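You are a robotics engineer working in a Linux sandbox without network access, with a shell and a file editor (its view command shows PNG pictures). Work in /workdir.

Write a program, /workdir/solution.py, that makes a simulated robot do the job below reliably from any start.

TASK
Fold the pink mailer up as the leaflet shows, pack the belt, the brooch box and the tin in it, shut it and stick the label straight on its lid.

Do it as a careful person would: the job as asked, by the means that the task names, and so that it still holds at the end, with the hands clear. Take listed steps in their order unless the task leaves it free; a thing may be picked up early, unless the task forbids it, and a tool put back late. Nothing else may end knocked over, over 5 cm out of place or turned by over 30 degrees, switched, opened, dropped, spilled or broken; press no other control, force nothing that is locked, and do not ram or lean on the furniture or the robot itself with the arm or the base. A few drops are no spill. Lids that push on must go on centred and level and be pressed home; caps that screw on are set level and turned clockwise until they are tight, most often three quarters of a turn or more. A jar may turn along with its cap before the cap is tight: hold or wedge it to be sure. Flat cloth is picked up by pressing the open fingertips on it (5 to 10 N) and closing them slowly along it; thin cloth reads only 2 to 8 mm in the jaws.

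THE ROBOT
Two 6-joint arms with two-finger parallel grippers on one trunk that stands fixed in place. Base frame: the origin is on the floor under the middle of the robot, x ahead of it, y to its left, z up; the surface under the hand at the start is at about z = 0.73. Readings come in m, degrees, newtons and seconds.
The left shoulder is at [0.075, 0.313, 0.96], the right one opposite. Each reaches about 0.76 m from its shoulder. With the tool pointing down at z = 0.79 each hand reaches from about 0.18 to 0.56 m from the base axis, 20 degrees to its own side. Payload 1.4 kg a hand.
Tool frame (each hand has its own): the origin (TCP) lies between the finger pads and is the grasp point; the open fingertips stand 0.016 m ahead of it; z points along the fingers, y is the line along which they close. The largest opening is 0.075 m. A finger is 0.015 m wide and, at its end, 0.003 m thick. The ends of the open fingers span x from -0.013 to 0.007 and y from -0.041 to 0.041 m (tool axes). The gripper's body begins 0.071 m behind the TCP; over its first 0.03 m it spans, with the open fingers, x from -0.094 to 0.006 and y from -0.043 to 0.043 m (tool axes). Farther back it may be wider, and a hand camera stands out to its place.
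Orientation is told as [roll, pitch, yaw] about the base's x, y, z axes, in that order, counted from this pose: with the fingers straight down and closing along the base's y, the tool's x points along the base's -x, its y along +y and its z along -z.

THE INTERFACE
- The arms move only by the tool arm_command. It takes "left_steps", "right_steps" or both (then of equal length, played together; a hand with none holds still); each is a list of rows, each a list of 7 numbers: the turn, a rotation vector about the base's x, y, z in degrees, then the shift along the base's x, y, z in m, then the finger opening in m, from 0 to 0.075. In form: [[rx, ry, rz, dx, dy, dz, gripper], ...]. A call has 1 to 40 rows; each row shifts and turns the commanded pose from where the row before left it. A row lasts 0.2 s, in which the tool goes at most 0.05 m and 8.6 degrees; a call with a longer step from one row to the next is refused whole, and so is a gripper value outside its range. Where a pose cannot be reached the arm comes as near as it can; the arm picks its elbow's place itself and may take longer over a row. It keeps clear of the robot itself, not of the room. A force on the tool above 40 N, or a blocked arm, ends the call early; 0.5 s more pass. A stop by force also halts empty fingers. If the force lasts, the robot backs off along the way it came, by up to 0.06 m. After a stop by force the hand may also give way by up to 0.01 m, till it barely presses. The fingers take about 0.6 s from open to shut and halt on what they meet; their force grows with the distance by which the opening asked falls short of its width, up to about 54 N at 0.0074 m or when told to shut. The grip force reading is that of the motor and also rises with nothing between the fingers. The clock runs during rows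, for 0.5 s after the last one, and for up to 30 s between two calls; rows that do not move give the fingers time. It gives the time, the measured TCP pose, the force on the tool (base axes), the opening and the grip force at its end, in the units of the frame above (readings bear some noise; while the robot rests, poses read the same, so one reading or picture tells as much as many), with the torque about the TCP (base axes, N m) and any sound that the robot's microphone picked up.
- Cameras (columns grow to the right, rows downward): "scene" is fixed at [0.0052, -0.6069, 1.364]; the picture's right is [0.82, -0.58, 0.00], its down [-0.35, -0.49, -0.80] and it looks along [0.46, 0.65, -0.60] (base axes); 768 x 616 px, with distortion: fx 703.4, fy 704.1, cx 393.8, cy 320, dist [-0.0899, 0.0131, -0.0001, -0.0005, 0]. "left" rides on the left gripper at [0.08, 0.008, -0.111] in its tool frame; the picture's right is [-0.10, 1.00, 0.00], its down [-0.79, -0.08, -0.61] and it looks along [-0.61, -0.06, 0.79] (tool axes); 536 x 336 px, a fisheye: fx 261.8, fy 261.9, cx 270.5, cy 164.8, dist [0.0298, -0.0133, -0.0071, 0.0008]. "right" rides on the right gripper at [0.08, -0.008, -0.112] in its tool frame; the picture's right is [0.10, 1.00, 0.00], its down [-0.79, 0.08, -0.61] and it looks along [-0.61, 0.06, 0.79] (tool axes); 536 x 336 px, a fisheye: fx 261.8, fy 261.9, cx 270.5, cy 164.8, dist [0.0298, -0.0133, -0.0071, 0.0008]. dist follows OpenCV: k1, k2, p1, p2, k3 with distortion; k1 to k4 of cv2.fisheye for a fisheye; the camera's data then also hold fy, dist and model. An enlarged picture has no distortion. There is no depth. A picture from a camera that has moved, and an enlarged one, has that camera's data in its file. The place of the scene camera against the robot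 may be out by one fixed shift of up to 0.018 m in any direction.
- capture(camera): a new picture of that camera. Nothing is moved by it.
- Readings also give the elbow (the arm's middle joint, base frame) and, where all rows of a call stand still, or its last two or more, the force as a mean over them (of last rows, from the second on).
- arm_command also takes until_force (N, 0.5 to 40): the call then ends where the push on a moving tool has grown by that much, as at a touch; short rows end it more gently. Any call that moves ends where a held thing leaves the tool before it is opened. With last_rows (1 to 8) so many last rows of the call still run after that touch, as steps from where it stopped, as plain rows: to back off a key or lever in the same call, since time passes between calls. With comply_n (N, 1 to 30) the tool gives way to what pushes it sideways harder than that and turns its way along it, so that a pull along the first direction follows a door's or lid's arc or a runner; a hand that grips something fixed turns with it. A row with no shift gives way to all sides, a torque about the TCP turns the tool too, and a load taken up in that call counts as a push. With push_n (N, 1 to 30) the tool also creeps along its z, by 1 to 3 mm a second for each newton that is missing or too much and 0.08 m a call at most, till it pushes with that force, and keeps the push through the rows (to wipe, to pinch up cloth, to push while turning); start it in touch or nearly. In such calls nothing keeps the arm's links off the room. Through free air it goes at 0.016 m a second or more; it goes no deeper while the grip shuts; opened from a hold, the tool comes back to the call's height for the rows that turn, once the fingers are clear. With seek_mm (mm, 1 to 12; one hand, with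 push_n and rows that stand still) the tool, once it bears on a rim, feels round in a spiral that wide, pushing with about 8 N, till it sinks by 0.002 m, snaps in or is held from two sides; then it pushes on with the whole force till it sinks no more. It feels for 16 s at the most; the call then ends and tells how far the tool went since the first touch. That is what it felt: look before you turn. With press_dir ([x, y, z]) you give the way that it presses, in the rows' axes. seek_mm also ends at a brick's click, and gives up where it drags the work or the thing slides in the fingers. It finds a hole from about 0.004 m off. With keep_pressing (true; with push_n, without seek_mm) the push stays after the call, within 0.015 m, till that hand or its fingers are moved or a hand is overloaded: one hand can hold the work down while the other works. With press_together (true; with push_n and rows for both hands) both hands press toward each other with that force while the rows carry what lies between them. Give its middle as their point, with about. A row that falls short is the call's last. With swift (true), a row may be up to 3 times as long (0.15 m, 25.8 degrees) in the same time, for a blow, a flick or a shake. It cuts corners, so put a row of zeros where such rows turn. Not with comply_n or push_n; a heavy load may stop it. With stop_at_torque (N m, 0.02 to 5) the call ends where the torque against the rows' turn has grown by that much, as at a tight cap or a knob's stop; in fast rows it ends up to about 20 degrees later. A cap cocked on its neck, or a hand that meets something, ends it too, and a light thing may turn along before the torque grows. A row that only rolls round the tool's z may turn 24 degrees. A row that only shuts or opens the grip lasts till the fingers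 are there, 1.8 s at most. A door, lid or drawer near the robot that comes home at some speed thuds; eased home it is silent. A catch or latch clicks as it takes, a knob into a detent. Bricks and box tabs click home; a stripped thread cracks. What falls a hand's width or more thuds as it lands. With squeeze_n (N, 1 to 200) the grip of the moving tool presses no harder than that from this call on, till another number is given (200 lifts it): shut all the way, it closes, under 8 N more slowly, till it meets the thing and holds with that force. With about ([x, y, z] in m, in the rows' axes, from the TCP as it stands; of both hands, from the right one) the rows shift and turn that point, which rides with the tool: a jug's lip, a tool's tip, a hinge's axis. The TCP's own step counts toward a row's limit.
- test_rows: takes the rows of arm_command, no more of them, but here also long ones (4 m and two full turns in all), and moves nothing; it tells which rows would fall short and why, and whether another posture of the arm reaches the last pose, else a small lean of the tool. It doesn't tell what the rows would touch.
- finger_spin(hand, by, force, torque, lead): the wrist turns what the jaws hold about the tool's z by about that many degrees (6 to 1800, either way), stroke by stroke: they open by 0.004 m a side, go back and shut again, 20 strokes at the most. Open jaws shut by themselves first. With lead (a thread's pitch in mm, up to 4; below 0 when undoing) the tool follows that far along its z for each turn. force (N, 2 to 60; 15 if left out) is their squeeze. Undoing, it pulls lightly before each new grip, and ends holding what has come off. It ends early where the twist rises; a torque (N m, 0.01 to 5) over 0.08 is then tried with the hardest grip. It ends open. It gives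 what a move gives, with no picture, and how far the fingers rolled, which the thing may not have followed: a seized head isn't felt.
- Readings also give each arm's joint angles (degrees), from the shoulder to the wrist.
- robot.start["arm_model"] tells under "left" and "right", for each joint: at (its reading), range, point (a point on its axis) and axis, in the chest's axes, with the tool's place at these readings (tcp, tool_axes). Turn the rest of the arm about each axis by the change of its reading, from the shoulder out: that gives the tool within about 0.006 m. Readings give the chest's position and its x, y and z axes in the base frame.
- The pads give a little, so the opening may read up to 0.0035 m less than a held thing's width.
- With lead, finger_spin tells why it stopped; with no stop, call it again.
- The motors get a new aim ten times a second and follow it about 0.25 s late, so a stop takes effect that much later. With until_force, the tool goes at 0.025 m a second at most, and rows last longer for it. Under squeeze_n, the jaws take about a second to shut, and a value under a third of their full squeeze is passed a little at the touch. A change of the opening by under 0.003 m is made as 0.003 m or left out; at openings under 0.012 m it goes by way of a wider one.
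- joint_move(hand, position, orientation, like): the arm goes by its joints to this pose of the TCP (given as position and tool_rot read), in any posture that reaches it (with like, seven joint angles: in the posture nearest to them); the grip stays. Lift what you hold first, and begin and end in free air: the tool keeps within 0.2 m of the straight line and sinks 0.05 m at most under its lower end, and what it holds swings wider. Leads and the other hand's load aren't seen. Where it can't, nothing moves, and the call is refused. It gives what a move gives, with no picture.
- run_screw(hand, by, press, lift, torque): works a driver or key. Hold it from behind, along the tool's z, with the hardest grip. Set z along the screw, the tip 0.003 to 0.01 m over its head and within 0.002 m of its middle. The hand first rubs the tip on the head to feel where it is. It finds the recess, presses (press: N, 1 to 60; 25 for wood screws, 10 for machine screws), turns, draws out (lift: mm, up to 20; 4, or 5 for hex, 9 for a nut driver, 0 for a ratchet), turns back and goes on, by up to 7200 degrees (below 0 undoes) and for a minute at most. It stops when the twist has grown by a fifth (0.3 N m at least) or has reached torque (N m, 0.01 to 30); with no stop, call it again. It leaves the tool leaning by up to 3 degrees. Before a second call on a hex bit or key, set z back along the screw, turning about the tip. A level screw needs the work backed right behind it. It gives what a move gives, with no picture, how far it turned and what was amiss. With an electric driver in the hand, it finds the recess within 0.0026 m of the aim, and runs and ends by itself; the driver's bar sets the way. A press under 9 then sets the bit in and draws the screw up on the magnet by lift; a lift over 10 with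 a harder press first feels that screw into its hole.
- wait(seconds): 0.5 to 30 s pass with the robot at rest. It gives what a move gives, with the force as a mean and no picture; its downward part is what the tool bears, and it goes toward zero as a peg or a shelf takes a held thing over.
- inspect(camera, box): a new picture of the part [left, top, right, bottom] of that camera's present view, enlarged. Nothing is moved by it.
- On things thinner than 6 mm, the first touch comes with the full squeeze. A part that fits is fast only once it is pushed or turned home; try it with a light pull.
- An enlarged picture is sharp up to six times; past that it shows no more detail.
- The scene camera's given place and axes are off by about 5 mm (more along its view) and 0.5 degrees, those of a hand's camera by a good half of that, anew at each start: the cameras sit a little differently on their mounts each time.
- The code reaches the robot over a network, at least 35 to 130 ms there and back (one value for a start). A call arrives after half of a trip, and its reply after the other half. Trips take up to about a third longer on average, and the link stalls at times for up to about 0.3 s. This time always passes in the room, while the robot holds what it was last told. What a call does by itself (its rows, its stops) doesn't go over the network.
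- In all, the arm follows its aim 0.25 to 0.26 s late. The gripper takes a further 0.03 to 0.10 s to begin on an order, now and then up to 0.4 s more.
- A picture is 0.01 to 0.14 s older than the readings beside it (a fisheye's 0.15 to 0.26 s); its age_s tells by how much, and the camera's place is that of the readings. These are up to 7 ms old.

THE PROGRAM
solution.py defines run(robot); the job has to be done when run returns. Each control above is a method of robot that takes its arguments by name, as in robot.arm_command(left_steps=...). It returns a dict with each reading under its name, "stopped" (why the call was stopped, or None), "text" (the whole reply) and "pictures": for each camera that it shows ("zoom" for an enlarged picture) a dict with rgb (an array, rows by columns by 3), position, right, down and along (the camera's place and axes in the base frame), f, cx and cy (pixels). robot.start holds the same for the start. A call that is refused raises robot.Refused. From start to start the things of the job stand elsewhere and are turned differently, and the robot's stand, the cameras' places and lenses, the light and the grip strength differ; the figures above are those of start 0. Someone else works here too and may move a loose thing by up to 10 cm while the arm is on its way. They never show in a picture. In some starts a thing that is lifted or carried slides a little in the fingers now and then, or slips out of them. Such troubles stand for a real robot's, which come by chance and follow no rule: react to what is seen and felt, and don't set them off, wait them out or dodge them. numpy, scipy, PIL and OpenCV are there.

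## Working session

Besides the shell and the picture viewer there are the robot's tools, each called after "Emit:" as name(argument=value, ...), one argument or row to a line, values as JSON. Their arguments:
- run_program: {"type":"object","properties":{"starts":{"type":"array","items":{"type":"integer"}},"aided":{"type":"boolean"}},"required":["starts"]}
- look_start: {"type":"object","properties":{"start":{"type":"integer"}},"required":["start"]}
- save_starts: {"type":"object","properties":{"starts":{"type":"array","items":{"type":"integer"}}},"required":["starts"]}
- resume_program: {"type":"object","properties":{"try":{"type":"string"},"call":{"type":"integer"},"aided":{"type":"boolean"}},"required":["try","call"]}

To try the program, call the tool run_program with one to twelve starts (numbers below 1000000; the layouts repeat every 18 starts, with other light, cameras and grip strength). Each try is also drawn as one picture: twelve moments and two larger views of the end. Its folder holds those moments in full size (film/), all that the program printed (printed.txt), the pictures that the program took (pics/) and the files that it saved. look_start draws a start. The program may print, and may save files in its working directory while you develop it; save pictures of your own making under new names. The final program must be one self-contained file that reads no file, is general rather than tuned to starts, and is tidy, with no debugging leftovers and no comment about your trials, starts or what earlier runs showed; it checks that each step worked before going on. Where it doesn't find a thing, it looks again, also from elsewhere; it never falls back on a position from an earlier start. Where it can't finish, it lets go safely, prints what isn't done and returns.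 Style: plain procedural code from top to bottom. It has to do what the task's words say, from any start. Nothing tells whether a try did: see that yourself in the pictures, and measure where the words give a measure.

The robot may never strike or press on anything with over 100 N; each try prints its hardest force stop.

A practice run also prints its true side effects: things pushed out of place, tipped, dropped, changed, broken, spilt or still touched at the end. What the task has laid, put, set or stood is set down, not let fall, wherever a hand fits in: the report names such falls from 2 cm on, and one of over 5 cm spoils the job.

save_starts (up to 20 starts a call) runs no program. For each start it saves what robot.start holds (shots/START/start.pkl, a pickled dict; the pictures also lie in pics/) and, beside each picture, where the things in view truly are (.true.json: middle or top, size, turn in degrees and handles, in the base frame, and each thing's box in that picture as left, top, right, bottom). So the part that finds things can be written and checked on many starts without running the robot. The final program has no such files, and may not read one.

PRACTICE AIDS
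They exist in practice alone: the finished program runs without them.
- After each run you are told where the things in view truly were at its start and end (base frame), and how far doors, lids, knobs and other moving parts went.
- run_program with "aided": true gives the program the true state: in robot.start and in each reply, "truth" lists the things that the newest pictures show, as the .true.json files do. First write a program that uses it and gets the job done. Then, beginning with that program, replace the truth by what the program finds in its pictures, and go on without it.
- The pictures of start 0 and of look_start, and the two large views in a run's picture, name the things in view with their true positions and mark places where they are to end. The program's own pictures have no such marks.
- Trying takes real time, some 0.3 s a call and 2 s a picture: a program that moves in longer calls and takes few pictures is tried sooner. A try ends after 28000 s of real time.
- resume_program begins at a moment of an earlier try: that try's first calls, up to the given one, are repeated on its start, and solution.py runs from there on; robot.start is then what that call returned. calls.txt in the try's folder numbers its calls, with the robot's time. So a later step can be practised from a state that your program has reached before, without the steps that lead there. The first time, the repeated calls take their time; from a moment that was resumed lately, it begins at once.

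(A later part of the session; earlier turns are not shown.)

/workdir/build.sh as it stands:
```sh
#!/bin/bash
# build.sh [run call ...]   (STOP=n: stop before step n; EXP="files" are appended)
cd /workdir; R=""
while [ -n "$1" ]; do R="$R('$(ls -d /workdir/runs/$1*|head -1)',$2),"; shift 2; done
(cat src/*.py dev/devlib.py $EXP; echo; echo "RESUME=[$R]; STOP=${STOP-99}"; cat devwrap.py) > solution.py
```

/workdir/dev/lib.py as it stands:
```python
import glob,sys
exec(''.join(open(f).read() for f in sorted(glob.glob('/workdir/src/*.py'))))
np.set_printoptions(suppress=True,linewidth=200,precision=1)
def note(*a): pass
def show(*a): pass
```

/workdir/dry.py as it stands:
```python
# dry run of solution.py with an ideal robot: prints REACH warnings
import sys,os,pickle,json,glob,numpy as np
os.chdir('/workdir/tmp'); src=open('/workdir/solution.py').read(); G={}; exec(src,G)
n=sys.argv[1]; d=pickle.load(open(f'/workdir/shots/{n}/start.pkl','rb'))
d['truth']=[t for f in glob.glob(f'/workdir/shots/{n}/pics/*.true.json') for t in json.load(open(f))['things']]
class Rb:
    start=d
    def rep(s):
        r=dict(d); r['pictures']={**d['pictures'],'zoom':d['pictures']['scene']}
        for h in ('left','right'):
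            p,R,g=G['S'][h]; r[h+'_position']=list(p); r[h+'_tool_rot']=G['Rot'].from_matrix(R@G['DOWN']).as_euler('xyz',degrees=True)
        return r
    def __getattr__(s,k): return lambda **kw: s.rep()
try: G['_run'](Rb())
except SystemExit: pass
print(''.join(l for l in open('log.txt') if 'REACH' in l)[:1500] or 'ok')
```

```bash
cd /workdir && rm -rf old/src_088 && cp -r src old/src_088 && ./build.sh && python3 -c "import ast;ast.parse(open('solution.py').read())" && tail -60 solution.py && cat src/99_run.py
```

```text
    if not T0: m=TRUTH['pink mailer']; o=1000*vec(*m['centre']); T0.update(o=o,d=(MAILER['place']-o)*(1,1,0)+(MAILER['place'][2]-730)*UP,y=MAILER['yaw']-m['yaw']); note('frame',T0['d'],T0['y'])
    return turn(T0['y']*UP)@(c-T0['o'])+T0['o']+T0['d']
def off_truth(name,t):
    n={'tray':'order tray'}.get(name,name)
    return 'no truth' if n not in TRUTH or 'foot' not in t else f"off {(t['foot']-centre(n))[:2]} {wrap(t['yaw']-TRUTH[n]['yaw']-T0['y'],90):.0f}"
def things(): note(*[f"{n}{in_mailer(centre(n)).round()} {TRUTH[n]['yaw']:.0f} t{TRUTH[n]['tilt']}" for n in GOODS if n in TRUTH])
def lab(tag=''):
    t=TRUTH.get('label')
    if not t: return note(tag,f'gap {read_gap("right"):.1f}')
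    note(tag,'label',in_mailer(centre('label')),'from tip',(centre('label')-true_pose('right')[0]).round(),t['yaw']-MAILER['yaw'],t['tilt'],f'gap {read_gap("right"):.1f}')
def true_mailer():
    m=TRUTH['pink mailer']; c=centre('pink mailer')
    return dict(place=vec(c[0],c[1],MAILER['place'][2]),yaw=m['yaw']+T0['y'],folds={k:t['now'] for k,t in TRUTH.items() if 'now' in t})
def report(views,names,m,c):
    z=closeup()['pictures']['zoom']; keep('look',views,names=names,zoom=z,locked=STATE['locked']); ab=lambda k:''.join(w[0] for w in k.split())
    T=true_mailer() if 'pink mailer' in TRUTH else None
    d=lambda a,b:'%.1f,%.1f,%.1f'%(*((a['place']-b['place'])@turn(b['yaw']*UP))[:2],a['yaw']-b['yaw'])
    note('LOOK',len(views),f'c={c:.2f} moved',d(m,MAILER),*[f"{ab(k)}:{m['folds'][k]:.0f}" for k in names],*(['| err',d(m,T),
      *[f"!{ab(k)}:{m['folds'].get(k,0):.0f}/{a:.0f}" for k,a in T['folds'].items() if abs(a-m['folds'].get(k,0))>6 and TRUTH[k]['n']>=WRAP.n-1],'|',tstr()] if T else []))

RESUME=[]; STOP=99

def run(robot):
    import traceback
    out=open('replies.pkl','wb')
    class W:
        Refused=getattr(robot,'Refused',Exception); n=0
        start=dict(robot.start)
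        def __getattr__(s,k):
            def f(**kw):
                W.n+=1
                r=getattr(robot,k)(**kw); absorb(r)
                pickle.dump((W.n,k,kw,{a:b for a,b in r.items() if a!='pictures' or W.n<200}),out); out.flush()
                return r
            return f
    globals()['WRAP']=W; w=W(); first=0
    if RESUME:
        C=[(pickle.load(open(f'{d}/state_{n}.pkl','rb')),n) for d,n in RESUME]
        S,W.n=min(C,key=lambda c:abs(c[0]['g']['STATE']['reply']['time']-robot.start['time'])+100*sum(np.abs(vec(*c[0]['g']['STATE']['reply'][h+'_position'])-robot.start[h+'_position']).sum() for h in HANDS)); W.start=S['start']
        for k,v in S['g'].items(): globals()[k].clear(); globals()[k].update(v)
        STATE['robot']=w; first=S['i']
    else: start_arms(w); absorb(W.start)
    pickle.dump((W.n,'start',{},W.start),out)
    def save(i):
        g={k:dict(globals()[k]) for k in('ARM','MAILER','ROOM','STATE','T0','TRUTH','THINGS')}; g['STATE'].pop('robot')
        pickle.dump(dict(i=i,g=g,start=W.start),open(f'state_{W.n}.pkl','wb'))
    globals()['SAVE']=lambda:(save(W.i),note('saved'))
    plain=look
    def saving_look(*names):
        plain(*names)
        if not any(ARM[h]['way_out'] for h in HANDS): save(W.i); note('saved')
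    globals()['look']=saving_look
    for i,step in enumerate(STEPS+[None]):
        if i<first: continue
        W.i=i; save(i)
        note('=====',i,getattr(step,'__name__',''),f"t={STATE['reply']['time']:.0f} real={time.time()-T_START:.0f}")
        if step is None or i>=STOP: break
        try: step()
        except Exception as e:
            note('EXC',''.join(traceback.format_exc().splitlines(True)[-8:])); print('FAILED',step.__name__,repr(e)); return


# ---------------------------------------------------------------- the job

def repeat(step, is_done, panels, tries):
    """Work at a step, look at what came of it, and go on till it is done."""
    STATE.update(drags=0, caution=0)
    for _ in range(tries):
        if is_done():
            return
        attempt(step)
        if not attempt(withdraw):
            withdraw()
        look(*panels)
    if not is_done():
        raise Failed("it did not work in several tries")


def get_ready():
    """finding the things"""
    calibrate()
    survey()


def do_front_wall():
    """folding the front wall"""
    repeat(raise_front_wall, lambda: fold("front wall") > 77, ["front wall"], 8)


def do_back_wall():
    """folding the back wall"""
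    repeat(raise_back_wall, lambda: fold("back wall") > 70, ["front wall", "back wall", "lid"], 7)


def do_right_ears():
    """folding the right ears"""
    repeat(lambda: fold_ears("right"), lambda: ears_are_in("right"), ["front wall", "back wall", *ears("right")], 5)


def do_left_ears():
    """folding the left ears"""
    repeat(lambda: fold_ears("left"), lambda: ears_are_in("left"), ["front wall", "back wall", *ears("left")], 5)


def do_left_side():
    """rolling and locking the left side"""
    repeat(fold_left_side, lambda: side_is_locked("left"), ["back wall", "left back ear", *side_panels("left")], 5)


def do_right_side():
    """rolling and locking the right side"""
    repeat(fold_right_side, lambda: side_is_locked("right"), side_panels("right"), 4)


def do_packing():
    """packing the belt, the brooch box and the tin"""
    for name in GOODS:
        if not attempt(repeat, lambda: pack(name), lambda: is_packed(name), ["lid"], 6) and not is_inside(THINGS[name]["foot"]):
            raise Failed(f"the {name} is not in the mailer")
    withdraw()


def do_left_flaps():
    """folding the tuck flap and the lid's left wing"""
    repeat(fold_tuck_and_left_wing, lambda: tuck_is_folded() and wing_is_folded("left"), ["lid", "tuck", "left lid wing"], 5)


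def do_right_wing():
    """folding the lid's right wing"""
    repeat(fold_right_wing, lambda: wing_is_folded("right"), ["lid", "tuck", "right lid wing"], 5)


def do_lid():
    """shutting the lid"""
    repeat(shut_lid, lid_is_shut, ["lid", "tuck"], 4)


def do_label():
    """sticking the label on"""
    repeat(stick_label, label_is_on, [], 4)


STEPS = [get_ready, do_front_wall, do_back_wall, do_right_ears, do_left_ears, do_left_side, do_right_side, do_packing,
         do_left_flaps, do_right_wing, do_lid, do_label]


def run(robot):
    start_arms(robot)
    for number, step in enumerate(STEPS):
        if not attempt(step):
            print("Not done:", "; ".join(rest.__doc__ for rest in STEPS[number:]))
            break
    else:
        print("The mailer is folded, packed, shut and labelled.")
    attempt(withdraw)
```

```bash
cd /workdir && export OMP_NUM_THREADS=1 OPENBLAS_NUM_THREADS=1; (timeout 280 python3 dev/dry.py 0,1 > tmp/dry_a.txt 2>&1 &) ; timeout 280 python3 dev/dry.py 13,15 > tmp/dry_b.txt 2>&1; sleep 5; tail -n 12 tmp/dry_a.txt tmp/dry_b.txt
```

```text
==> tmp/dry_a.txt <==
   do_front_wall place 226 [470. -51. 730.] -54 0 rR22 place 204 [470. -51. 730.] -54 0 rR0 hL5 (5s)
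   do_back_wall place 26 [366. -15. 730.] -90 0 rR0 rL0 hR218 hR0 (5s)
   do_right_ears place 0 [366. -15. 730.] -90 0 rL0 pR155 pR130 (13s)
   do_left_ears place 18 [374.  15. 730.] -90 0 rR0 pL148 pL117 (14s)
   do_left_side place 16 [374.  15. 730.] -90 0 rL0 (1s)
   do_right_side place 2 [366.   0. 730.] -90 0 rR49 place 26 [366.   0. 730.] -90 0 (1s)
   do_packing place 1 [366.   0. 730.] -90 0 rL0 place 1 [366.   0. 730.] -90 0 rL7 place 1 [366.   0. 730.] -90 0 rL0 (3s)
   do_left_flaps place 1 [366.   0. 730.] -90 0 rR0 pL0 pL48 (11s)
   do_right_wing place 1 [366.   0. 730.] -90 0 rL25 pR48 (6s)
Trouble: there is no room for the left hand to hold the mailer
   do_lid place 26 [366.   0. 730.] -90 0 rR0 hL320 TROUBLE there is no room for the left hand to hold the mailer hL63 (10s)
   do_label place 26 [366.   0. 730.] -90 0 rR26 hL1 (2s)

==> tmp/dry_b.txt <==
   do_front_wall place 28 [ 377. -116.  730.] -81 0 rR0 place 28 [ 377. -116.  730.] -81 0 rR4 hL12 (4s)
   do_back_wall place 56 [ 358. -150.  730.] -90 0 rR0 rL5 hR305 hR12 (18s)
   do_right_ears place 6 [358. -30. 730.] -90 0 rL0 pR163 pR133 (13s)
   do_left_ears place 48 [374. -90. 730.] -90 0 rR0 pL146 pL180 (26s)
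   do_left_side place 44 [374. -90. 730.] -90 0 rL0 (1s)
   do_right_side place 5 [358. -30. 730.] -90 0 rR49 place 31 [358. -30. 730.] -90 0 (2s)
   do_packing place 0 [358. -30. 730.] -90 0 rL0 place 0 [358. -30. 730.] -90 0 rL0 place 0 [358. -30. 730.] -90 0 rL0 (4s)
   do_left_flaps place 6 [358. -30. 730.] -90 0 rR0 pL0 pL58 (9s)
   do_right_wing place 6 [358. -30. 730.] -90 0 rL25 pR47 (5s)
Trouble: there is no room for the left hand to hold the mailer
   do_lid place 31 [358. -30. 730.] -90 0 rR6 hL320 TROUBLE there is no room for the left hand to hold the mailer hL63 (9s)
   do_label place 26 [358. -30. 730.] -90 0 rR26 hL1 (2s)
```

```bash
cd /workdir && cat src/80_pack.py
```

```text
# ---------------------------------------------------------------- packing

# Each thing's width, the tilt at which the hand clears the lid and the front wall, where it is set down, and its side.
GOODS = {"belt": dict(width=52, tilt=46, spot=(-21, 24), side=-1),
         "brooch box": dict(width=50, tilt=46, spot=(20, 24), side=1),
         "tin": dict(width=46, tilt=21, spot=(-1, -20), side=0)}
GRIP_HEIGHT = 6.0


def is_packed(name):
    """The belt and the brooch box lie in the back corners, and the tin before them, clear of the lid's flaps."""
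    here, inside = THINGS[name]["foot"], on_mailer(0, 0, CARD)
    look_for(name, "left", [here, inside, (here + inside) / 2, THINGS["tray"]["foot"], here + (60, 90, 0), here - (60, 90, 0)])
    (x, y, _), side = in_mailer(THINGS[name]["foot"]), GOODS[name]["side"]
    return is_inside(THINGS[name]["foot"]) and (side * x > 33 and y > 14 if side else abs(x) < 14 and -28 < y < -11)


def grip_pose(foot, tilt, heading, gap):
    ahead = along_mailer(cos(heading), sin(heading), 0)
    return pose(foot + GRIP_HEIGHT * UP + tilt / 12 * ahead, slanted(tilt, heading), gap)


def grips(name, foot, tilts, yaw=None, rooms=(20,)):
    """Ways down onto a thing, with some room in the jaws: onto a box by two of its faces, onto the others from any side."""
    square = name == "brooch box" and yaw is not None
    headings = yaw - MAILER["yaw"] + np.arange(0, 360, 90) if square else np.arange(0, 360, 10)
    for room, tilt in product((12,) if is_inside(foot) else rooms, tilts):
        for heading in sorted(headings, key=lambda a: abs(wrap(a - 90))):
            way = grip_pose(foot, tilt, heading, GOODS[name]["width"] + room)
            yield [shifted(way, 55 * UP), shifted(way, 20 * UP), way]


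def put_work():
    puts = [grip_pose(on_mailer(*goods["spot"], CARD), goods["tilt"], 90, goods["width"]) for goods in GOODS.values()]
    return work("left", [puts + [shifted(puts[0], 85 * UP)]])


def halfway_place(name, tilt):
    """A free place on the table where a thing can be set down as it is held, and taken again as it has to be."""
    around = outline_points()
    places = plane_grid(STATE["table edge"] + np.arange(60, 400, 30), np.arange(60, 480, 30), MAILER["place"][2]).reshape(-1, 3)
    for foot in sorted(places, key=lambda place: np.linalg.norm(place[:2] - (430, 240))):
        if min(box_gaps(foot, ROOM.values()), np.linalg.norm(around - foot, axis=1).min() - 30) > 55:
            cost, path = least_crowded("left", grips(name, foot, [tilt]))
            if cost < 40:
                return path[-1]
    raise Failed(f"there is no free place for the {name}")


def pick(name, path):
    """Go down onto a thing, making sure on the way that it is still there, and lift it."""
    hand = "left"
    enter(hand, path)
    settle(hand)
    was, across = THINGS[name], path[0]["R"][:, 1]
    if not is_inside(was["foot"]):
        view = take(hand)
        keep("thing", [view])  #dev
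        if not spot(name, [view], was["foot"], 24) or np.linalg.norm(THINGS[name]["foot"] - was["foot"]) > 20:
            raise Failed(f"the {name} is not where it was")
    path = [shifted(way, (THINGS[name]["foot"] - was["foot"]) @ across * across) for way in path]
    ARM[hand]["way_out"] = path[::-1]
    move({hand: path[1]}, speed=12)
    settle(hand)
    move({hand: path[2]}, speed=4, rest=0)
    move({hand: shifted(path[2], gap=GOODS[name]["width"], shut=0)}, rest=5, squeeze_n=20)
    snap(hand); show(hand, f"grip {read_gap(hand):.1f}")  #dev
    if not -9 < read_gap(hand) - GOODS[name]["width"] < 3:
        raise Failed(f"the {name} was not gripped squarely")
    move({hand: shifted(path[0], gap=read_gap(hand), shut=0)}, speed=10, rest=0)
    ARM[hand]["way_out"] = []
    return path[2]


def above(way):
    """Places over a pose in the mailer, away from the lid."""
    return [shifted(way, along_mailer(0, -height * 0.15 * (in_mailer(way["p"])[1] > 0), height)) for height in (24, 55, 85)]


def put(name, down):
    """Carry what the left hand holds to a pose, set it down and let go."""
    hand, width = "left", read_gap("left")
    down = dict(down, gap=width, shut=0)
    travel(hand, above(down)[-1], bulk=24)
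    settle(hand)
    snap(hand); show(hand, f"over {read_gap(hand):.1f}")  #dev
    if read_gap(hand) < width - 12:
        raise Failed(f"the {name} slipped out of the fingers")
    free = pose(down["p"], down["R"], width + 7)
    ARM[hand]["way_out"] = [free, *above(free)]
    move({hand: [*above(down)[::-1], shifted(down, 8 * UP)]}, speed=8, rest=0)
    move({hand: shifted(down, -1 * UP, force=-2 * UP)}, speed=2, push=1)
    snap(hand); show(hand, "down"); things()  #dev
    move({hand: [free, free, above(free)[0]]}, speed=6, rest=0, squeeze_n=200)
    release(hand)
    THINGS[name] = dict(THINGS[name], foot=on_ground(down["p"] - down["R"][:, 2] * (5, 5, 0)))


def push_aside(name):
    """The open hand does not fit beside a side wall, so a thing is pushed there with the shut fingers."""
    goods, (x, y, _) = GOODS[name], in_mailer(THINGS[name]["foot"])
    behind, end, back = (grip_pose(on_mailer(*point, CARD + 1), goods["tilt"], 90, 0) for point in
                         ((x - goods["side"] * (goods["width"] / 2 + 7), min(y, 24)), (17 * goods["side"], 24), (10 * goods["side"], 24)))
    enter("left", [*above(behind)[::-1], behind])
    settle("left")
    move({"left": [*above(behind)[::-1], behind]}, speed=8, rest=0)
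    ARM["left"]["way_out"] = [back, *above(back)]
    move({"left": [end, end, back]}, speed=4, rest=0)
    snap("left"); things()  #dev
    release("left")


def carry_in(name):
    """A thing that cannot be taken at about the tilt at which it goes into the mailer is first moved to a handier place."""
    goods, thing = GOODS[name], THINGS[name]
    cost, path = least_crowded("left", grips(name, thing["foot"], goods["tilt"] + vec(0, -4, 4, -8, 8, -12), thing["yaw"]))
    note("room", "left", cost)  #dev
    if cost < 450:
        down = grip_pose(on_mailer(*goods["spot"], CARD), goods["tilt"], 90, 0)
    else:
        path = roomiest("left", grips(name, thing["foot"], range(0, 53, 4), thing["yaw"], (20, 12)))
        down = halfway_place(name, np.degrees(np.arccos(-path[0]["R"][2, 2])))
    taken, width = pick(name, path), read_gap("left")
    try:
        put(name, down)
    except Failed:
        if read_gap("left") > width - 12 and not ARM["left"]["way_out"]:
            put(name, taken)
        raise


def pack(name):
    def can_be_pushed():
        x, y, _ = in_mailer(THINGS[name]["foot"])
        return is_inside(THINGS[name]["foot"]) and GOODS[name]["side"] * x > 0 and y > 8

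    if make_room([put_work()], 200):
        return
    STATE["at work on"] = ("tray", *GOODS)
    ROOM.pop(name, None)
    if not can_be_pushed():
        carry_in(name)
    if can_be_pushed():
        push_aside(name)


# ---------------------------------------------------------------- the lid

def lid_work():
    """Paths by which the right hand takes the upright lid by its edge, over its flat wing and clear of the tuck flap."""
    across, up, _ = panel_axes("lid")

    def path(pitch, y, flip):
        way = pose(on_mailer(*on_panel("lid", 63, y)), tool(-cos(pitch) * across - sin(pitch) * up, flip * up), 36)
        return [shifted(way, -82 * way["R"][:, 2]), shifted(way, -40 * way["R"][:, 2]), way]

    return work("right", [path(pitch, y, flip) for pitch, y in ((22, 146), (30, 145), (38, 143), (46, 150)) for flip in (1, -1)],
                shapes=[folded({"tuck": angle}, ("lid", "right lid wing")) for angle in (fold("tuck"), 60, 120)])


def pinch_tuck(hand):
    """Take the folded tuck flap, and so keep the lid upright."""
    s = SIDE[hand]
    across, along, face = panel_axes("tuck")

    def path(slant, flip):
        z = -s * sin(slant) * across - cos(slant) * along
        way = pose(on_mailer(*on_panel("tuck", s * 35, 240)), tool(z, flip * cross(z, face)), 30)
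        return [shifted(way, -62 * way["R"][:, 2]), way]

    pinch(hand, roomiest(hand, (path(slant, flip) for slant in (45, 35, 55, 25, 65) for flip in (1, -1)),
                         [folded(without=("tuck",))]))
    bear(hand, 5, on_mailer(*on_panel("lid", s * 20, 218.5)))


def tuck_is_folded():
    return fold("tuck") > 52


def wing_is_folded(hand):
    return fold(hand + " lid wing") > 86.5


def fold_tuck_and_left_wing():
    """The tuck flap is left short of square, so that its spring will hold the lid shut."""
    if make_room([lid_work(), shut_work()]):
        return
    pinch("right", best_path(lid_work()))
    bear("right", 10)
    look("lid", "tuck", "left lid wing")
    if not tuck_is_folded():
        fold_flap("left", "tuck", (-30, 218.5), 122, (6, 3), 45)
        look("lid", "tuck")
    if tuck_is_folded() and not wing_is_folded("left"):
        fold_flap("left", "left lid wing", (-77.5, 168), 165 if fold("left lid wing") < 70 else 170, (2.3, 1.2))


def fold_right_wing():
    if make_room([lid_work(), shut_work()]):
        return
    pinch_tuck("left")
    look("lid", "tuck", "right lid wing")
    fold_flap("right", "right lid wing", (77.5, 168), 165 if fold("right lid wing") < 70 else 170, (2.6, 1.2))


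def shut_path(start, tuck, swing, flip, first_tilt):
    """One finger bends the tuck flap in, the other leads the lid down behind it and presses it home."""
    hinge = on_panel("lid", 0, 115)

    def ray(angle):
        return vec(0, -sin(angle), cos(angle))

    def way(behind, tilt, gap, force, drive):
        R = tool(cos(swing) * ray(180 + tilt) - sin(swing) * X_AXIS, flip * X_AXIS)
        middle = on_mailer(*(behind + gap / 2 * ray(90 + tilt)))
        return dict(pose(middle, R, gap, along_mailer(0, *force)), drive=along_mailer(*drive))

    def both(lid, tuck, force=(0, 0), drive=(0, 0, 0), wider=0.0, rise=0.0):
        corner, tilt = hinge + 103.5 * ray(lid), np.interp(lid, (0, 60), (first_tilt, 30))
        ahead = corner + 37 * ray(lid + tuck) + CARD / 2 * ray(lid + tuck - 90)
        line, back = ray(90 + tilt), ray(lid - 90)
        gap = wider + (CARD / 2 - (ahead - corner) @ back) / (-line @ back)
        return way(ahead - gap * line + rise * UP, tilt, gap, force, drive)

    def bending(tuck, wider):
        """A push toward the lid's crease bends the tuck flap and leaves the lid as it is."""
        inward = -unit(103.5 * ray(start) + 37 * ray(start + tuck))
        return both(start, tuck, (0.3, -4.5) if start < 15 else 1.5 * inward[1:], inward, wider)

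    def leading(lid):
        force = (-np.interp(lid, (15, 40), (2, 0)) * (start < 15), np.interp(lid, (15, 45), (-4.5, -2.5)) if start < 15 else -1)
        return both(lid, np.interp(lid, (0, 60), (122, 114)), force, ray(lid + 90))

    def one(lid, tilt, gap, force=3.5):
        return way(hinge + 72 * ray(lid) + CARD / 2 * ray(lid - 90), tilt, gap, (0, -force), ray(lid + 90))

    return [both(start, tuck, wider=10, rise=35), both(start, tuck, wider=10, rise=6), both(start, tuck, wider=8),
            bending(90, 6), bending(105, 5), bending(122, 0),
            *(leading(lid) for lid in (10, 20, 30, 40, 50, 58, 64, 69) if lid > start + 3),
            one(71, 15, 44), one(74, 0, 50), one(76, 0, 62), one(82, 0, 62), one(90, 0, 62), one(90, 0, 62, 9)]


def lid_is_shut():
    return fold("lid") + fold("back wall") > 174


def shut_work(start=0.0, tuck=68.0):
    return work("right", [shut_path(start, tuck, swing, flip, tilt) for tilt in (-14, -6) for swing in (0, 15, 30) for flip in (1, -1)])


def keep_up(hand, path, most=4.0):
    """Follow waypoints, and push the harder along the way that each one drives, the more the hand lags."""
    extra = 0.0
    for way in path:
        for _ in range(3):
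            move({hand: shifted(way, force=way["force"] + extra * way["drive"])}, speed=7, push=2)
            lag = (way["p"] - true_pose(hand)[0]) @ way["drive"]
            closeup(); show(hand, f"lid {read_gap(hand):.1f} lag {lag:.1f} extra {extra:.1f}")  #dev
            last, extra = extra, float(np.clip(extra + 0.6 * lag / softness(hand, way["drive"]), 0, most))
            if lag < 4 or last == most:
                break


def shut_lid():
    """The left fingers stand on the table where the mailer would slide to: before it, or behind it if the lid is half down."""
    start = np.clip(fold("lid") - 3, 0, 55)
    if start < 15 and make_room([shut_work(), label_work()]):
        return
    path = best_path(shut_work(start, fold("tuck")))
    for across in ((-10, -25, -40), (-55, -70)):
        stops = [(x, -61.5 if start < 15 else 61.5, 0) for x in across]
        if attempt(hold, "left", stops, path[::2], [{"lid": 45, "tuck": 120}], 10, (0,), 320):
            break
    enter("right", path)
    move({"right": path[1]}, speed=8)
    settle("right")
    move({"right": path[2]}, speed=7, rest=0)
    keep_up("right", path[3:-1])
    release("left")
    go_home("left")
    move({"right": path[-1]}, push=2)
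    closeup(); show("right", "lid end")  #dev
    release("right", [slack(path[-1]), slack(path[-1], 150)])
    MAILER["folds"].update({"lid": 90.0, "tuck": 90.0})


# ---------------------------------------------------------------- the label

LABEL_SPOT, LID_TOP = 23.0, 62.5
LABEL_FREE = 60.0       # how much of the label hangs from the fingertips
SHUT = dict.fromkeys(("lid", "tuck", "left lid wing", "right lid wing"), 90.0)


def label_is_on():
    x, y, z = in_mailer(THINGS["label"]["foot"])
    return abs(x - LABEL_SPOT) < 25 and abs(y) < 16 and abs(z - LID_TOP) < 8


def label_axes(yaw, pitch, swing, flip):
    """Tool axes with the jaws' plane sloping down along a label."""
    T = turn(yaw * UP) @ turn(-pitch * X_AXIS)
    z = T @ vec(-sin(swing), cos(swing), 0)
    return axes(z, flip * cross(z, T[:, 2]))


def label_pick(swing, flip):
    """(cost, path) onto the label's free end; the flatter the fingers lie, the less they bend it."""
    label = THINGS["label"]
    T, choices = turn(label["yaw"] * UP), []
    for pitch in (32, 40, 48, 56):
        way = pose(label["foot"] + T @ vec(0, 38 - LABEL_FREE, 3), label_axes(label["yaw"], pitch, swing, flip), 26 + (pitch - 32) / 2)
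        path = [shifted(way, T @ vec(0, -35, -4)), shifted(way, -4 * UP), way, shifted(way, 62 * UP, gap=0.0)]
        choices.append((least_crowded("right", [path], [folded(SHUT)], [])[0] + 0.6 * (pitch - 32) ** 2 + 0.04 * swing ** 2, path))
    return min(choices, key=lambda choice: choice[0])


def label_work():
    """Paths that take the label, bring its far end and then all of it down on the lid, and back out from under it."""
    paths, costs = [], []
    furnish()
    STATE["at work on"] = ("feeder",)
    ROOM.pop("label", None)
    takings = {(swing, flip): label_pick(swing, flip) for swing in (0, 15, -15, 30, -30, 45, -45) for flip in (1, -1)}
    STATE["at work on"] = ()
    furnish()
    for (swing, flip), (cost, taking) in takings.items():
        for pitch in (32, 40, 48, 56) if np.isfinite(cost) else ():
            R = label_axes(MAILER["yaw"], pitch, swing, flip)
            path = [pose(on_mailer(LABEL_SPOT - 1, 36 - (LABEL_FREE - 1) * cos(a), LID_TOP + (LABEL_FREE - 1) * sin(a)), R) for a in np.linspace(pitch + 4, 8, 5)]
            paths.append(path + [shifted(path[-1], along_mailer(0, -30, 3), gap=10.0, taking=taking)])
            costs.append(cost + 0.4 * (pitch - 32) ** 2)
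    if not paths:
        raise Failed("the label is out of reach")
    return work("right", paths, shapes=[folded(SHUT)], tolls=np.array(costs) - min(costs))


def stick_label():
    look_for("label", "right", [THINGS["feeder"]["foot"]] * 2)
    THINGS["feeder"] = THINGS["label"]
    job = label_work()
    place, yaw, _ = find_place([[job]], toll=400)
    if not is_here(place, yaw):
        return drag(place, yaw, (62, 45), LID_TOP)
    *lay, out = best_path(job)
    ready, under, grip, lifted = out["taking"]
    STATE["at work on"] = ("feeder", "label")
    enter("right", [ready, under, grip])
    settle("right")
    snap("right")  #dev
    move({"right": [under, grip]}, speed=5)
    settle("right")
    move({"right": shifted(grip, gap=0.0)}, rest=4, squeeze_n=200)
    snap("right"); lab("shut")  #dev
    ARM["right"]["way_out"] = []
    move({"right": lifted}, speed=3)
    snap("right"); lab("lifted")  #dev
    left_behind = locate("label", [take("right")], THINGS["label"]["foot"], 7)
    note("left behind", *left_behind.values())  #dev
    if left_behind["clearness"] > 0.7:
        raise Failed("the label stayed on its feeder")
    del ROOM["label"]
    travel("right", shifted(lay[0], 25 * UP), bulk=10)
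    settle("right")
    snap("right"); closeup(130); lab("over")  #dev
    move({"right": lay}, speed=3)
    free = shifted(lay[-1], 3 * UP, gap=10.0)
    away = [shifted(out, along_mailer(*step)) for step in ((0, -8, 30), (70, -8, 55), (140, 0, 80))]
    hold("left", [(LABEL_SPOT, 22, LID_TOP)], [free, out, *away], [], 6, (24, 0))
    move({"right": free}, rest=3)
    move({"right": out}, speed=2, rest=0)
    move({"right": away}, rest=0)
    go_home("right")
    first = ARM["left"]["aim"]
    for y in (8, -6, -20, -32, 33):
        way, last = shifted(first, along_mailer(0, y - 22, 0)), ARM["left"]["aim"]
        move({"left": [slack(last), slack(last, 7), slack(way, 7)]}, speed=6, rest=0)
        ARM["left"]["way_out"] = [slack(way), slack(way, 8), slack(way, 25)]
        land("left", way)
    release("left")
    closeup(130); lab("end")  #dev
    look_for("label", "left", [on_mailer(LABEL_SPOT, 0, LID_TOP)] * 2)
```

```bash
cd /workdir && cat dev/dry.py; grep -n "def hold_front" -A28 src/*.py
```

```text
# dry run: python3 dev/dry.py LAYOUT[,LAYOUT..] [first [last]]  or  RUN:CALL [last];  V=1 explains each plan
import sys,os,pickle,time
exec(open('/workdir/dev/lib.py').read()); exec(open('/workdir/dev/layouts.py').read())
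V=os.environ.get('V'); OUT=[]
def note(*a):
    if isinstance(a[0],str) and a[0] in('room','plan','hold','no plan at','TROUBLE','no view','place','drag to'):
        if V: print(' ',*[round(x) if isinstance(x,float) and x<1e9 else x for x in a])
        elif a[0] in('room','plan','hold'): OUT.append(f'{a[0][0]}{a[1][0].upper()}{a[2]:.0f}')
        else: OUT.append(' '.join(str(round(x) if isinstance(x,float) else x) for x in a))
def closeup(*a,**k): pass
keep=closeup
snap=pause=things=lab=settle=fit_mailer=calibrate=closeup
tstr=lambda:''
[exec(open('/workdir/'+f).read(),globals()) for f in os.environ.get('EXP','').split()]
if V: exec(open('/workdir/dev/explain.py').read())
def take(h): return {'x':1}
def look_for(name,hand,places):
    if name=='label' and hand=='left': THINGS[name]=dict(foot=places[0],yaw=0)
    if not view_over(hand,places[0]): OUT.append('noview:'+name)
    furnish()
def spot(*a): return True
def locate(*a): return dict(clearness=0)
_push=push_aside
def push_aside(name):
    _push(name); THINGS[name]['foot']=on_mailer(43*GOODS[name]['side'],GOODS[name]['spot'][1],3)
class Rb:
    class Refused(Exception): pass
    start=pickle.load(open('/workdir/shots/16/start.pkl','rb'))
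def play(ways,**o):
    for way in ways:
        for h in way: row_to(h,way[h])
    w={h:ARM[h]['aim'] for h in HANDS}; STATE['heard']+='click'*(fold('front wall')==90 and STATE.get('chg',0)>0)
    v=min(room_gaps(h,w[h],[w[other(h)]]).min() for h in ways[0])
    if v<0: OUT.append(f'!!{"".join(h[0] for h in ways[0])}{in_mailer(w[h]["p"]).round()}{v:.0f}'+str([(h[0],room_gaps(h,w[h],[]).min().round().item(),int(room_gaps(h,w[h],[w[other(h)]]).argmin())) for h in ways[0]]))
    return len(ways),None
def jump(h,w): ARM[h]['exact']=True
def true_pose(h): return (ARM[h]['aim']['p'],ARM[h]['aim']['R']) if 'aim' in ARM[h] else read_pose(h)
def read_gap(h): return ARM[h]['aim']['gap'] if 'aim' in ARM[h] else 75
_cw=change_walls
def change_walls(*a): _cw(*a); STATE['chg']=1
_repeat=repeat
def repeat(step,done,panels,tries):
    for _ in range(tries):
        if done(): return
        step(); withdraw()
        if os.environ.get('LOOK'): look()
        if fold('right back ear')>0 and fold('left outer wall')<10: MAILER['folds']['back wall']=74
    raise Failed('tries')
if not os.environ.get('LOOK'): look=closeup
def go(first,last):
    for s in STEPS[first:last]:
        t=time.time(); OUT.clear()
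        if V: print('--',s.__name__)
        try: s()
        except Failed as e: print('  ',s.__name__,*OUT,'FAILED',e); break
        print('  ',s.__name__,*OUT,f'({time.time()-t:.0f}s)',flush=True)
if ':' in sys.argv[1]:
    run,call=sys.argv[1].split(':')
    S=pickle.load(open(glob.glob(f'/workdir/runs/{run}*')[0]+f'/state_{call}.pkl','rb'))
    for k,v in S['g'].items():
        if k in globals(): globals()[k].clear(); globals()[k].update(v)
    STATE['robot']=Rb(); go(S['i'],int(sys.argv[2]) if len(sys.argv)>2 else 99)
else:
  for i in map(int,sys.argv[1].split(',')):
    start_arms(Rb()); set_layout(i); print('layout',i,MAIL[i])
    for h in HANDS: row_to(h,home(h))
    STATE['table edge']=outline_points()[:,0].min()-8
    if os.environ.get('LOOK'): survey()
    go(1,int(sys.argv[2]) if len(sys.argv)>2 else 99)
src/70_place.py:129:def hold_front(hands, place, yaw):
src/70_place.py-130-    """Pinch the front wall with the first of the hands that has room, set it upright and slide the mailer to a place."""
src/70_place.py-131-    lid = [{name: frame for name, frame in folded().items() if "lid" in name or name == "tuck"}]
src/70_place.py-132-    plans = [(*least_crowded(hand, (path for path in front_pinches(hand, place, yaw, fold("front wall"))
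src/70_place.py-133-                                    if crowding(hand, stacked(path[:2]), lid, []).max() < 500), [], []), hand) for hand in hands]
src/70_place.py-134-    _, path, hand = min(plans, key=lambda plan: plan[0])
src/70_place.py-135-    note("room", hand, _)  #dev
src/70_place.py-136-    if path is None:
src/70_place.py-137-        raise Failed("there is no room to take hold of the front wall")
src/70_place.py-138-    go_home(other(hand))
src/70_place.py-139-    pinch(hand, path[:2])
src/70_place.py-140-    set_front_upright(hand)
src/70_place.py-141-    slide(hand, place, yaw)
src/70_place.py-142-    return hand
src/70_place.py-143-
src/70_place.py-144-
src/70_place.py-145-def make_room(works, toll=80.0):
src/70_place.py-146-    """Slide the mailer by its front wall if it lies badly for some works. Tells whether it did."""
src/70_place.py-147-    place, yaw, _ = find_place([works + front_holds([hand]) for hand in hands_for_front()] or [works], toll=toll)
src/70_place.py-148-    return not is_here(place, yaw) and bool(hold_front(HANDS, place, yaw))
src/70_place.py-149-
src/70_place.py-150-
src/70_place.py-151-def set_front_upright(hand, angle=90.0):
src/70_place.py-152-    way, upright = ARM[hand]["aim"], turn((fold("front wall") - angle) * along_mailer(1, 0, 0))
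src/70_place.py-153-    crease = on_mailer(0, -54, CARD / 2)
src/70_place.py-154-    move({hand: dict(way, p=crease + upright @ (way["p"] - crease), R=upright @ way["R"])}, spin=3, rest=0)
src/70_place.py-155-    MAILER["folds"]["front wall"] = 90.0
src/70_place.py-156-
src/70_place.py-157-
```

Emit:
run_program(
  starts=[49,51,52,53,54,55,58,59,60,61,62,63],
  aided=true,
)

```text
start 49: the program ran to its end; ended at 2041 s after 1810 calls; force stops 0; side effects: none; picture: runs/089_start49/film.png
truly, at the start (base frame, m): pink mailer middle [0.347, -0.066, 0.731], turned -88.0 degrees; belt middle [0.309, 0.276, 0.744], turned -87.0 degrees; pink mailer inside top [0.351, -0.066, 0.733], turned -88.0 degrees; brooch box middle [0.389, 0.281, 0.744], turned -83.0 degrees; tin middle [0.469, 0.285, 0.744], turned -87.0 degrees; label middle [0.414, -0.302, 0.805], turned -121.0 degrees; pink mailer front wall middle [0.263, -0.068, 0.731], turned to 0.0 degrees (shut 90.0, open 0.0); pink mailer back wall middle [0.432, -0.064, 0.731], turned to -0.0 degrees (shut 90.0, open 0.0); pink mailer right outer wall middle [0.35, -0.185, 0.731], turned to -0.0 degrees (shut 90.0, open 0.0); pink mailer right front ear middle [0.267, -0.177, 0.731], turned to -0.0 degrees (shut 90.0, open 0.0); pink mailer left outer wall middle [0.344, 0.053, 0.731], turned to -0.0 degrees (shut 90.0, open 0.0); pink mailer left front ear middle [0.261, 0.041, 0.731], turned to -0.0 degrees (shut 90.0, open 0.0); pink mailer right wall top middle [0.351, -0.219, 0.731], turned to 0.0 degrees (shut 90.0, open 0.0); pink mailer right back ear middle [0.433, -0.172, 0.731], turned to 0.0 degrees (shut 90.0, open 0.0); order tray middle [0.389, 0.281, 0.736], turned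 -87.0 degrees; pink mailer left back ear middle [0.427, 0.045, 0.731], turned to 0.0 degrees (shut 90.0, open 0.0)
truly, at the end (base frame, m): pink mailer middle [0.362, -0.005, 0.731], turned -88.0 degrees; belt middle [0.386, 0.041, 0.741], turned -33.0 degrees; pink mailer inside top [0.366, -0.004, 0.733], turned -88.0 degrees; brooch box middle [0.393, -0.045, 0.741], turned -85.0 degrees; tin middle [0.343, 0.0, 0.741], turned -85.0 degrees; label middle [0.414, -0.302, 0.805], turned -121.0 degrees; order tray middle [0.389, 0.281, 0.736], turned -87.0 degrees; label feeder middle [0.453, -0.326, 0.767], turned -121.0 degrees; pink mailer right lid wing middle [0.42, -0.102, 0.845], turned to 0.6 degrees (shut 90.0, open 0.0); pink mailer left lid wing middle [0.413, 0.097, 0.845], turned to -0.9 degrees (shut 90.0, open 0.0); pink mailer right wall top middle [0.365, -0.09, 0.793], turned to 89.8 degrees (shut 90.0, open 0.0); pink mailer left wall top middle [0.359, 0.081, 0.793], turned to 87.1 degrees (shut 90.0, open 0.0); pink mailer right outer wall middle [0.366, -0.093, 0.762], turned to 89.5 degrees (shut 90.0, open 0.0); pink mailer left front ear middle [0.328, 0.079, 0.761], turned to 89.5 degrees (shut 90.0, open 0.0); pink mailer right inner wall middle [0.365, -0.086, 0.763], turned to 89.6 degrees (shut 90.0, open 0.0); pink mailer left outer wall middle [0.359, 0.084, 0.762], turned to 89.5 degrees (shut 90.0, open 0.0)
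truly, parts that move: pink mailer front wall turns from 90 (shut) to 0 (open) degrees: 0 at the start, 0 to 139.3 on the way, 89.9 at the end; pink mailer back wall turns from 90 (shut) to 0 (open) degrees: -0 at the start, -0 to 142.4 on the way, 90.4 at the end; pink mailer right outer wall turns from 90 (shut) to 0 (open) degrees: -0 at the start, -0 to 90.4 on the way, 89.5 at the end; pink mailer right front ear turns from 90 (shut) to 0 (open) degrees: -0 at the start, -9.2 to 160.8 on the way, 89.5 at the end; pink mailer left outer wall turns from 90 (shut) to 0 (open) degrees: -0 at the start, -0 to 90.4 on the way, 89.5 at the end; pink mailer left front ear turns from 90 (shut) to 0 (open) degrees: -0 at the start, -9.2 to 161.1 on the way, 89.5 at the end; pink mailer right wall top turns from 90 (shut) to 0 (open) degrees: 0 at the start, -0.5 to 98.3 on the way, 89.8 at the end; pink mailer right back ear turns from 90 (shut) to 0 (open) degrees: 0 at the start, -5.1 to 151.5 on the way, 89.5 at the end
Trouble: a flap does not give way to the left hand
FAILED do_left_flaps Failed('it did not work in several tries')

start 51: the program ran to its end; ended at 2087 s after 1823 calls; force stops 0; side effects: none; picture: runs/089_start51/film.png
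truly, at the start (base frame, m): pink mailer middle [0.377, -0.116, 0.731], turned -81.0 degrees; belt middle [0.529, 0.12, 0.744], turned -4.0 degrees; pink mailer inside top [0.381, -0.115, 0.733], turned -81.0 degrees; brooch box middle [0.535, 0.2, 0.744], turned 0.0 degrees; tin middle [0.54, 0.279, 0.744], turned -4.0 degrees; label middle [0.462, -0.37, 0.805], turned -107.0 degrees; pink mailer front wall middle [0.294, -0.129, 0.731], turned to 0.0 degrees (shut 90.0, open 0.0); pink mailer right front ear middle [0.313, -0.237, 0.731], turned to -0.0 degrees (shut 90.0, open 0.0); pink mailer right outer wall middle [0.397, -0.233, 0.731], turned to -0.0 degrees (shut 90.0, open 0.0); pink mailer left front ear middle [0.278, -0.022, 0.731], turned to -0.0 degrees (shut 90.0, open 0.0); pink mailer right wall top middle [0.402, -0.267, 0.731], turned to 0.0 degrees (shut 90.0, open 0.0); pink mailer left outer wall middle [0.358, 0.002, 0.731], turned to -0.0 degrees (shut 90.0, open 0.0); pink mailer back wall middle [0.461, -0.102, 0.731], turned to -0.0 degrees (shut 90.0, open 0.0); pink mailer right back ear middle [0.477, -0.209, 0.731], turned to 0.0 degrees (shut 90.0, open 0.0); pink mailer right inner wall middle [0.408, -0.299, 0.731], turned to 0.0 degrees (shut 90.0, open 0.0); pink mailer left wall top middle [0.352, 0.035, 0.731], turned to 0.0 degrees (shut 90.0, open 0.0)
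truly, at the end (base frame, m): label middle [0.381, -0.033, 0.792], turned -90.0 degrees; label feeder middle [0.505, -0.383, 0.767], turned -108.0 degrees; pink mailer right wall top middle [0.381, -0.095, 0.793], turned to 89.5 degrees (shut 90.0, open 0.0); pink mailer right outer wall middle [0.381, -0.098, 0.762], turned to 89.5 degrees (shut 90.0, open 0.0); pink mailer right inner wall middle [0.381, -0.091, 0.763], turned to 89.8 degrees (shut 90.0, open 0.0); pink mailer right lid wing middle [0.382, -0.086, 0.768], turned to 92.3 degrees (shut 90.0, open 0.0); pink mailer left wall top middle [0.383, 0.076, 0.793], turned to 89.0 degrees (shut 90.0, open 0.0); pink mailer left outer wall middle [0.383, 0.079, 0.762], turned to 89.5 degrees (shut 90.0, open 0.0); pink mailer left inner wall middle [0.383, 0.072, 0.763], turned to 90.3 degrees (shut 90.0, open 0.0); pink mailer left lid wing middle [0.384, 0.066, 0.768], turned to 93.4 degrees (shut 90.0, open 0.0); order tray middle [0.535, 0.2, 0.736], turned -4.0 degrees; pink mailer lid middle [0.382, -0.009, 0.79], turned to 91.4 degrees (shut 90.0, open 0.0); pink mailer front wall middle [0.328, -0.009, 0.762], turned to 89.4 degrees (shut 90.0, open 0.0); pink mailer tuck flap middle [0.331, -0.009, 0.761], turned to 88.1 degrees (shut 90.0, open 0.0); pink mailer back wall middle [0.435, -0.01, 0.762], turned to 91.0 degrees (shut 90.0, open 0.0)
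truly, parts that move: pink mailer front wall turns from 90 (shut) to 0 (open) degrees: 0 at the start, 0 to 140.4 on the way, 89.4 at the end; pink mailer right front ear turns from 90 (shut) to 0 (open) degrees: -0 at the start, -11.5 to 160 on the way, 89.5 at the end; pink mailer right outer wall turns from 90 (shut) to 0 (open) degrees: -0 at the start, -0 to 90 on the way, 89.5 at the end; pink mailer left front ear turns from 90 (shut) to 0 (open) degrees: -0 at the start, -11.5 to 159.7 on the way, 89.5 at the end; pink mailer right wall top turns from 90 (shut) to 0 (open) degrees: 0 at the start, -0.4 to 98.9 on the way, 89.5 at the end; pink mailer left outer wall turns from 90 (shut) to 0 (open) degrees: -0 at the start, -0 to 90.4 on the way, 89.5 at the end; pink mailer back wall turns from 90 (shut) to 0 (open) degrees: -0 at the start, -0.3 to 141.1 on the way, 91 at the end; pink mailer right back ear turns from 90 (shut) to 0 (open) degrees: 0 at the start, -10.3 to 153.3 on the way, 89.5 at the end

start 52: the program ran to its end; ended at 2157 s after 1814 calls; force stops 0; side effects: none; picture: runs/089_start52/film.png
truly, at the start (base frame, m): pink mailer middle [0.414, -0.095, 0.731], turned -99.0 degrees; belt middle [0.361, 0.319, 0.744], turned -96.0 degrees; pink mailer inside top [0.418, -0.096, 0.733], turned -99.0 degrees; brooch box middle [0.44, 0.311, 0.744], turned -92.0 degrees; tin middle [0.52, 0.304, 0.744], turned -96.0 degrees; label middle [0.493, -0.339, 0.805], turned -94.0 degrees; pink mailer front wall middle [0.33, -0.082, 0.731], turned to 0.0 degrees (shut 90.0, open 0.0); pink mailer right front ear middle [0.314, -0.189, 0.731], turned to -0.0 degrees (shut 90.0, open 0.0); pink mailer right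 outer wall middle [0.395, -0.213, 0.731], turned to -0.0 degrees (shut 90.0, open 0.0); pink mailer left front ear middle [0.349, 0.025, 0.731], turned to -0.0 degrees (shut 90.0, open 0.0); pink mailer right wall top middle [0.389, -0.246, 0.731], turned to 0.0 degrees (shut 90.0, open 0.0); pink mailer left outer wall middle [0.432, 0.022, 0.731], turned to -0.0 degrees (shut 90.0, open 0.0); pink mailer back wall middle [0.497, -0.109, 0.731], turned to -0.0 degrees (shut 90.0, open 0.0); pink mailer right inner wall middle [0.384, -0.279, 0.731], turned to 0.0 degrees (shut 90.0, open 0.0); pink mailer right back ear middle [0.478, -0.216, 0.731], turned to 0.0 degrees (shut 90.0, open 0.0); pink mailer left wall top middle [0.438, 0.056, 0.731], turned to 0.0 degrees (shut 90.0, open 0.0)
truly, at the end (base frame, m): pink mailer middle [0.304, 0.017, 0.731], turned -102.0 degrees; belt middle [0.336, 0.063, 0.741], turned -133.0 degrees; pink mailer inside top [0.308, 0.016, 0.733], turned -102.0 degrees; brooch box middle [0.324, -0.032, 0.741], turned -102.0 degrees; tin middle [0.285, 0.027, 0.741], turned -111.0 degrees; label middle [0.493, -0.339, 0.805], turned -94.0 degrees; order tray middle [0.44, 0.311, 0.736], turned -96.0 degrees; pink mailer left lid wing middle [0.342, 0.093, 0.84], turned to 76.2 degrees (shut 90.0, open 0.0); pink mailer left wall top middle [0.321, 0.101, 0.792], turned to 93.8 degrees (shut 90.0, open 0.0); pink mailer left front ear middle [0.292, 0.107, 0.76], turned to 89.5 degrees (shut 90.0, open 0.0); pink mailer left outer wall middle [0.322, 0.104, 0.762], turned to 89.6 degrees (shut 90.0, open 0.0); pink mailer right lid wing middle [0.31, -0.061, 0.84], turned to 92.9 degrees (shut 90.0, open 0.0); pink mailer left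 inner wall middle [0.32, 0.097, 0.762], turned to 85.6 degrees (shut 90.0, open 0.0); label feeder middle [0.538, -0.342, 0.767], turned -94.0 degrees; pink mailer right wall top middle [0.287, -0.066, 0.793], turned to 89.1 degrees (shut 90.0, open 0.0); pink mailer tuck flap middle [0.31, 0.016, 0.896], turned to 76.5 degrees (shut 90.0, open 0.0)
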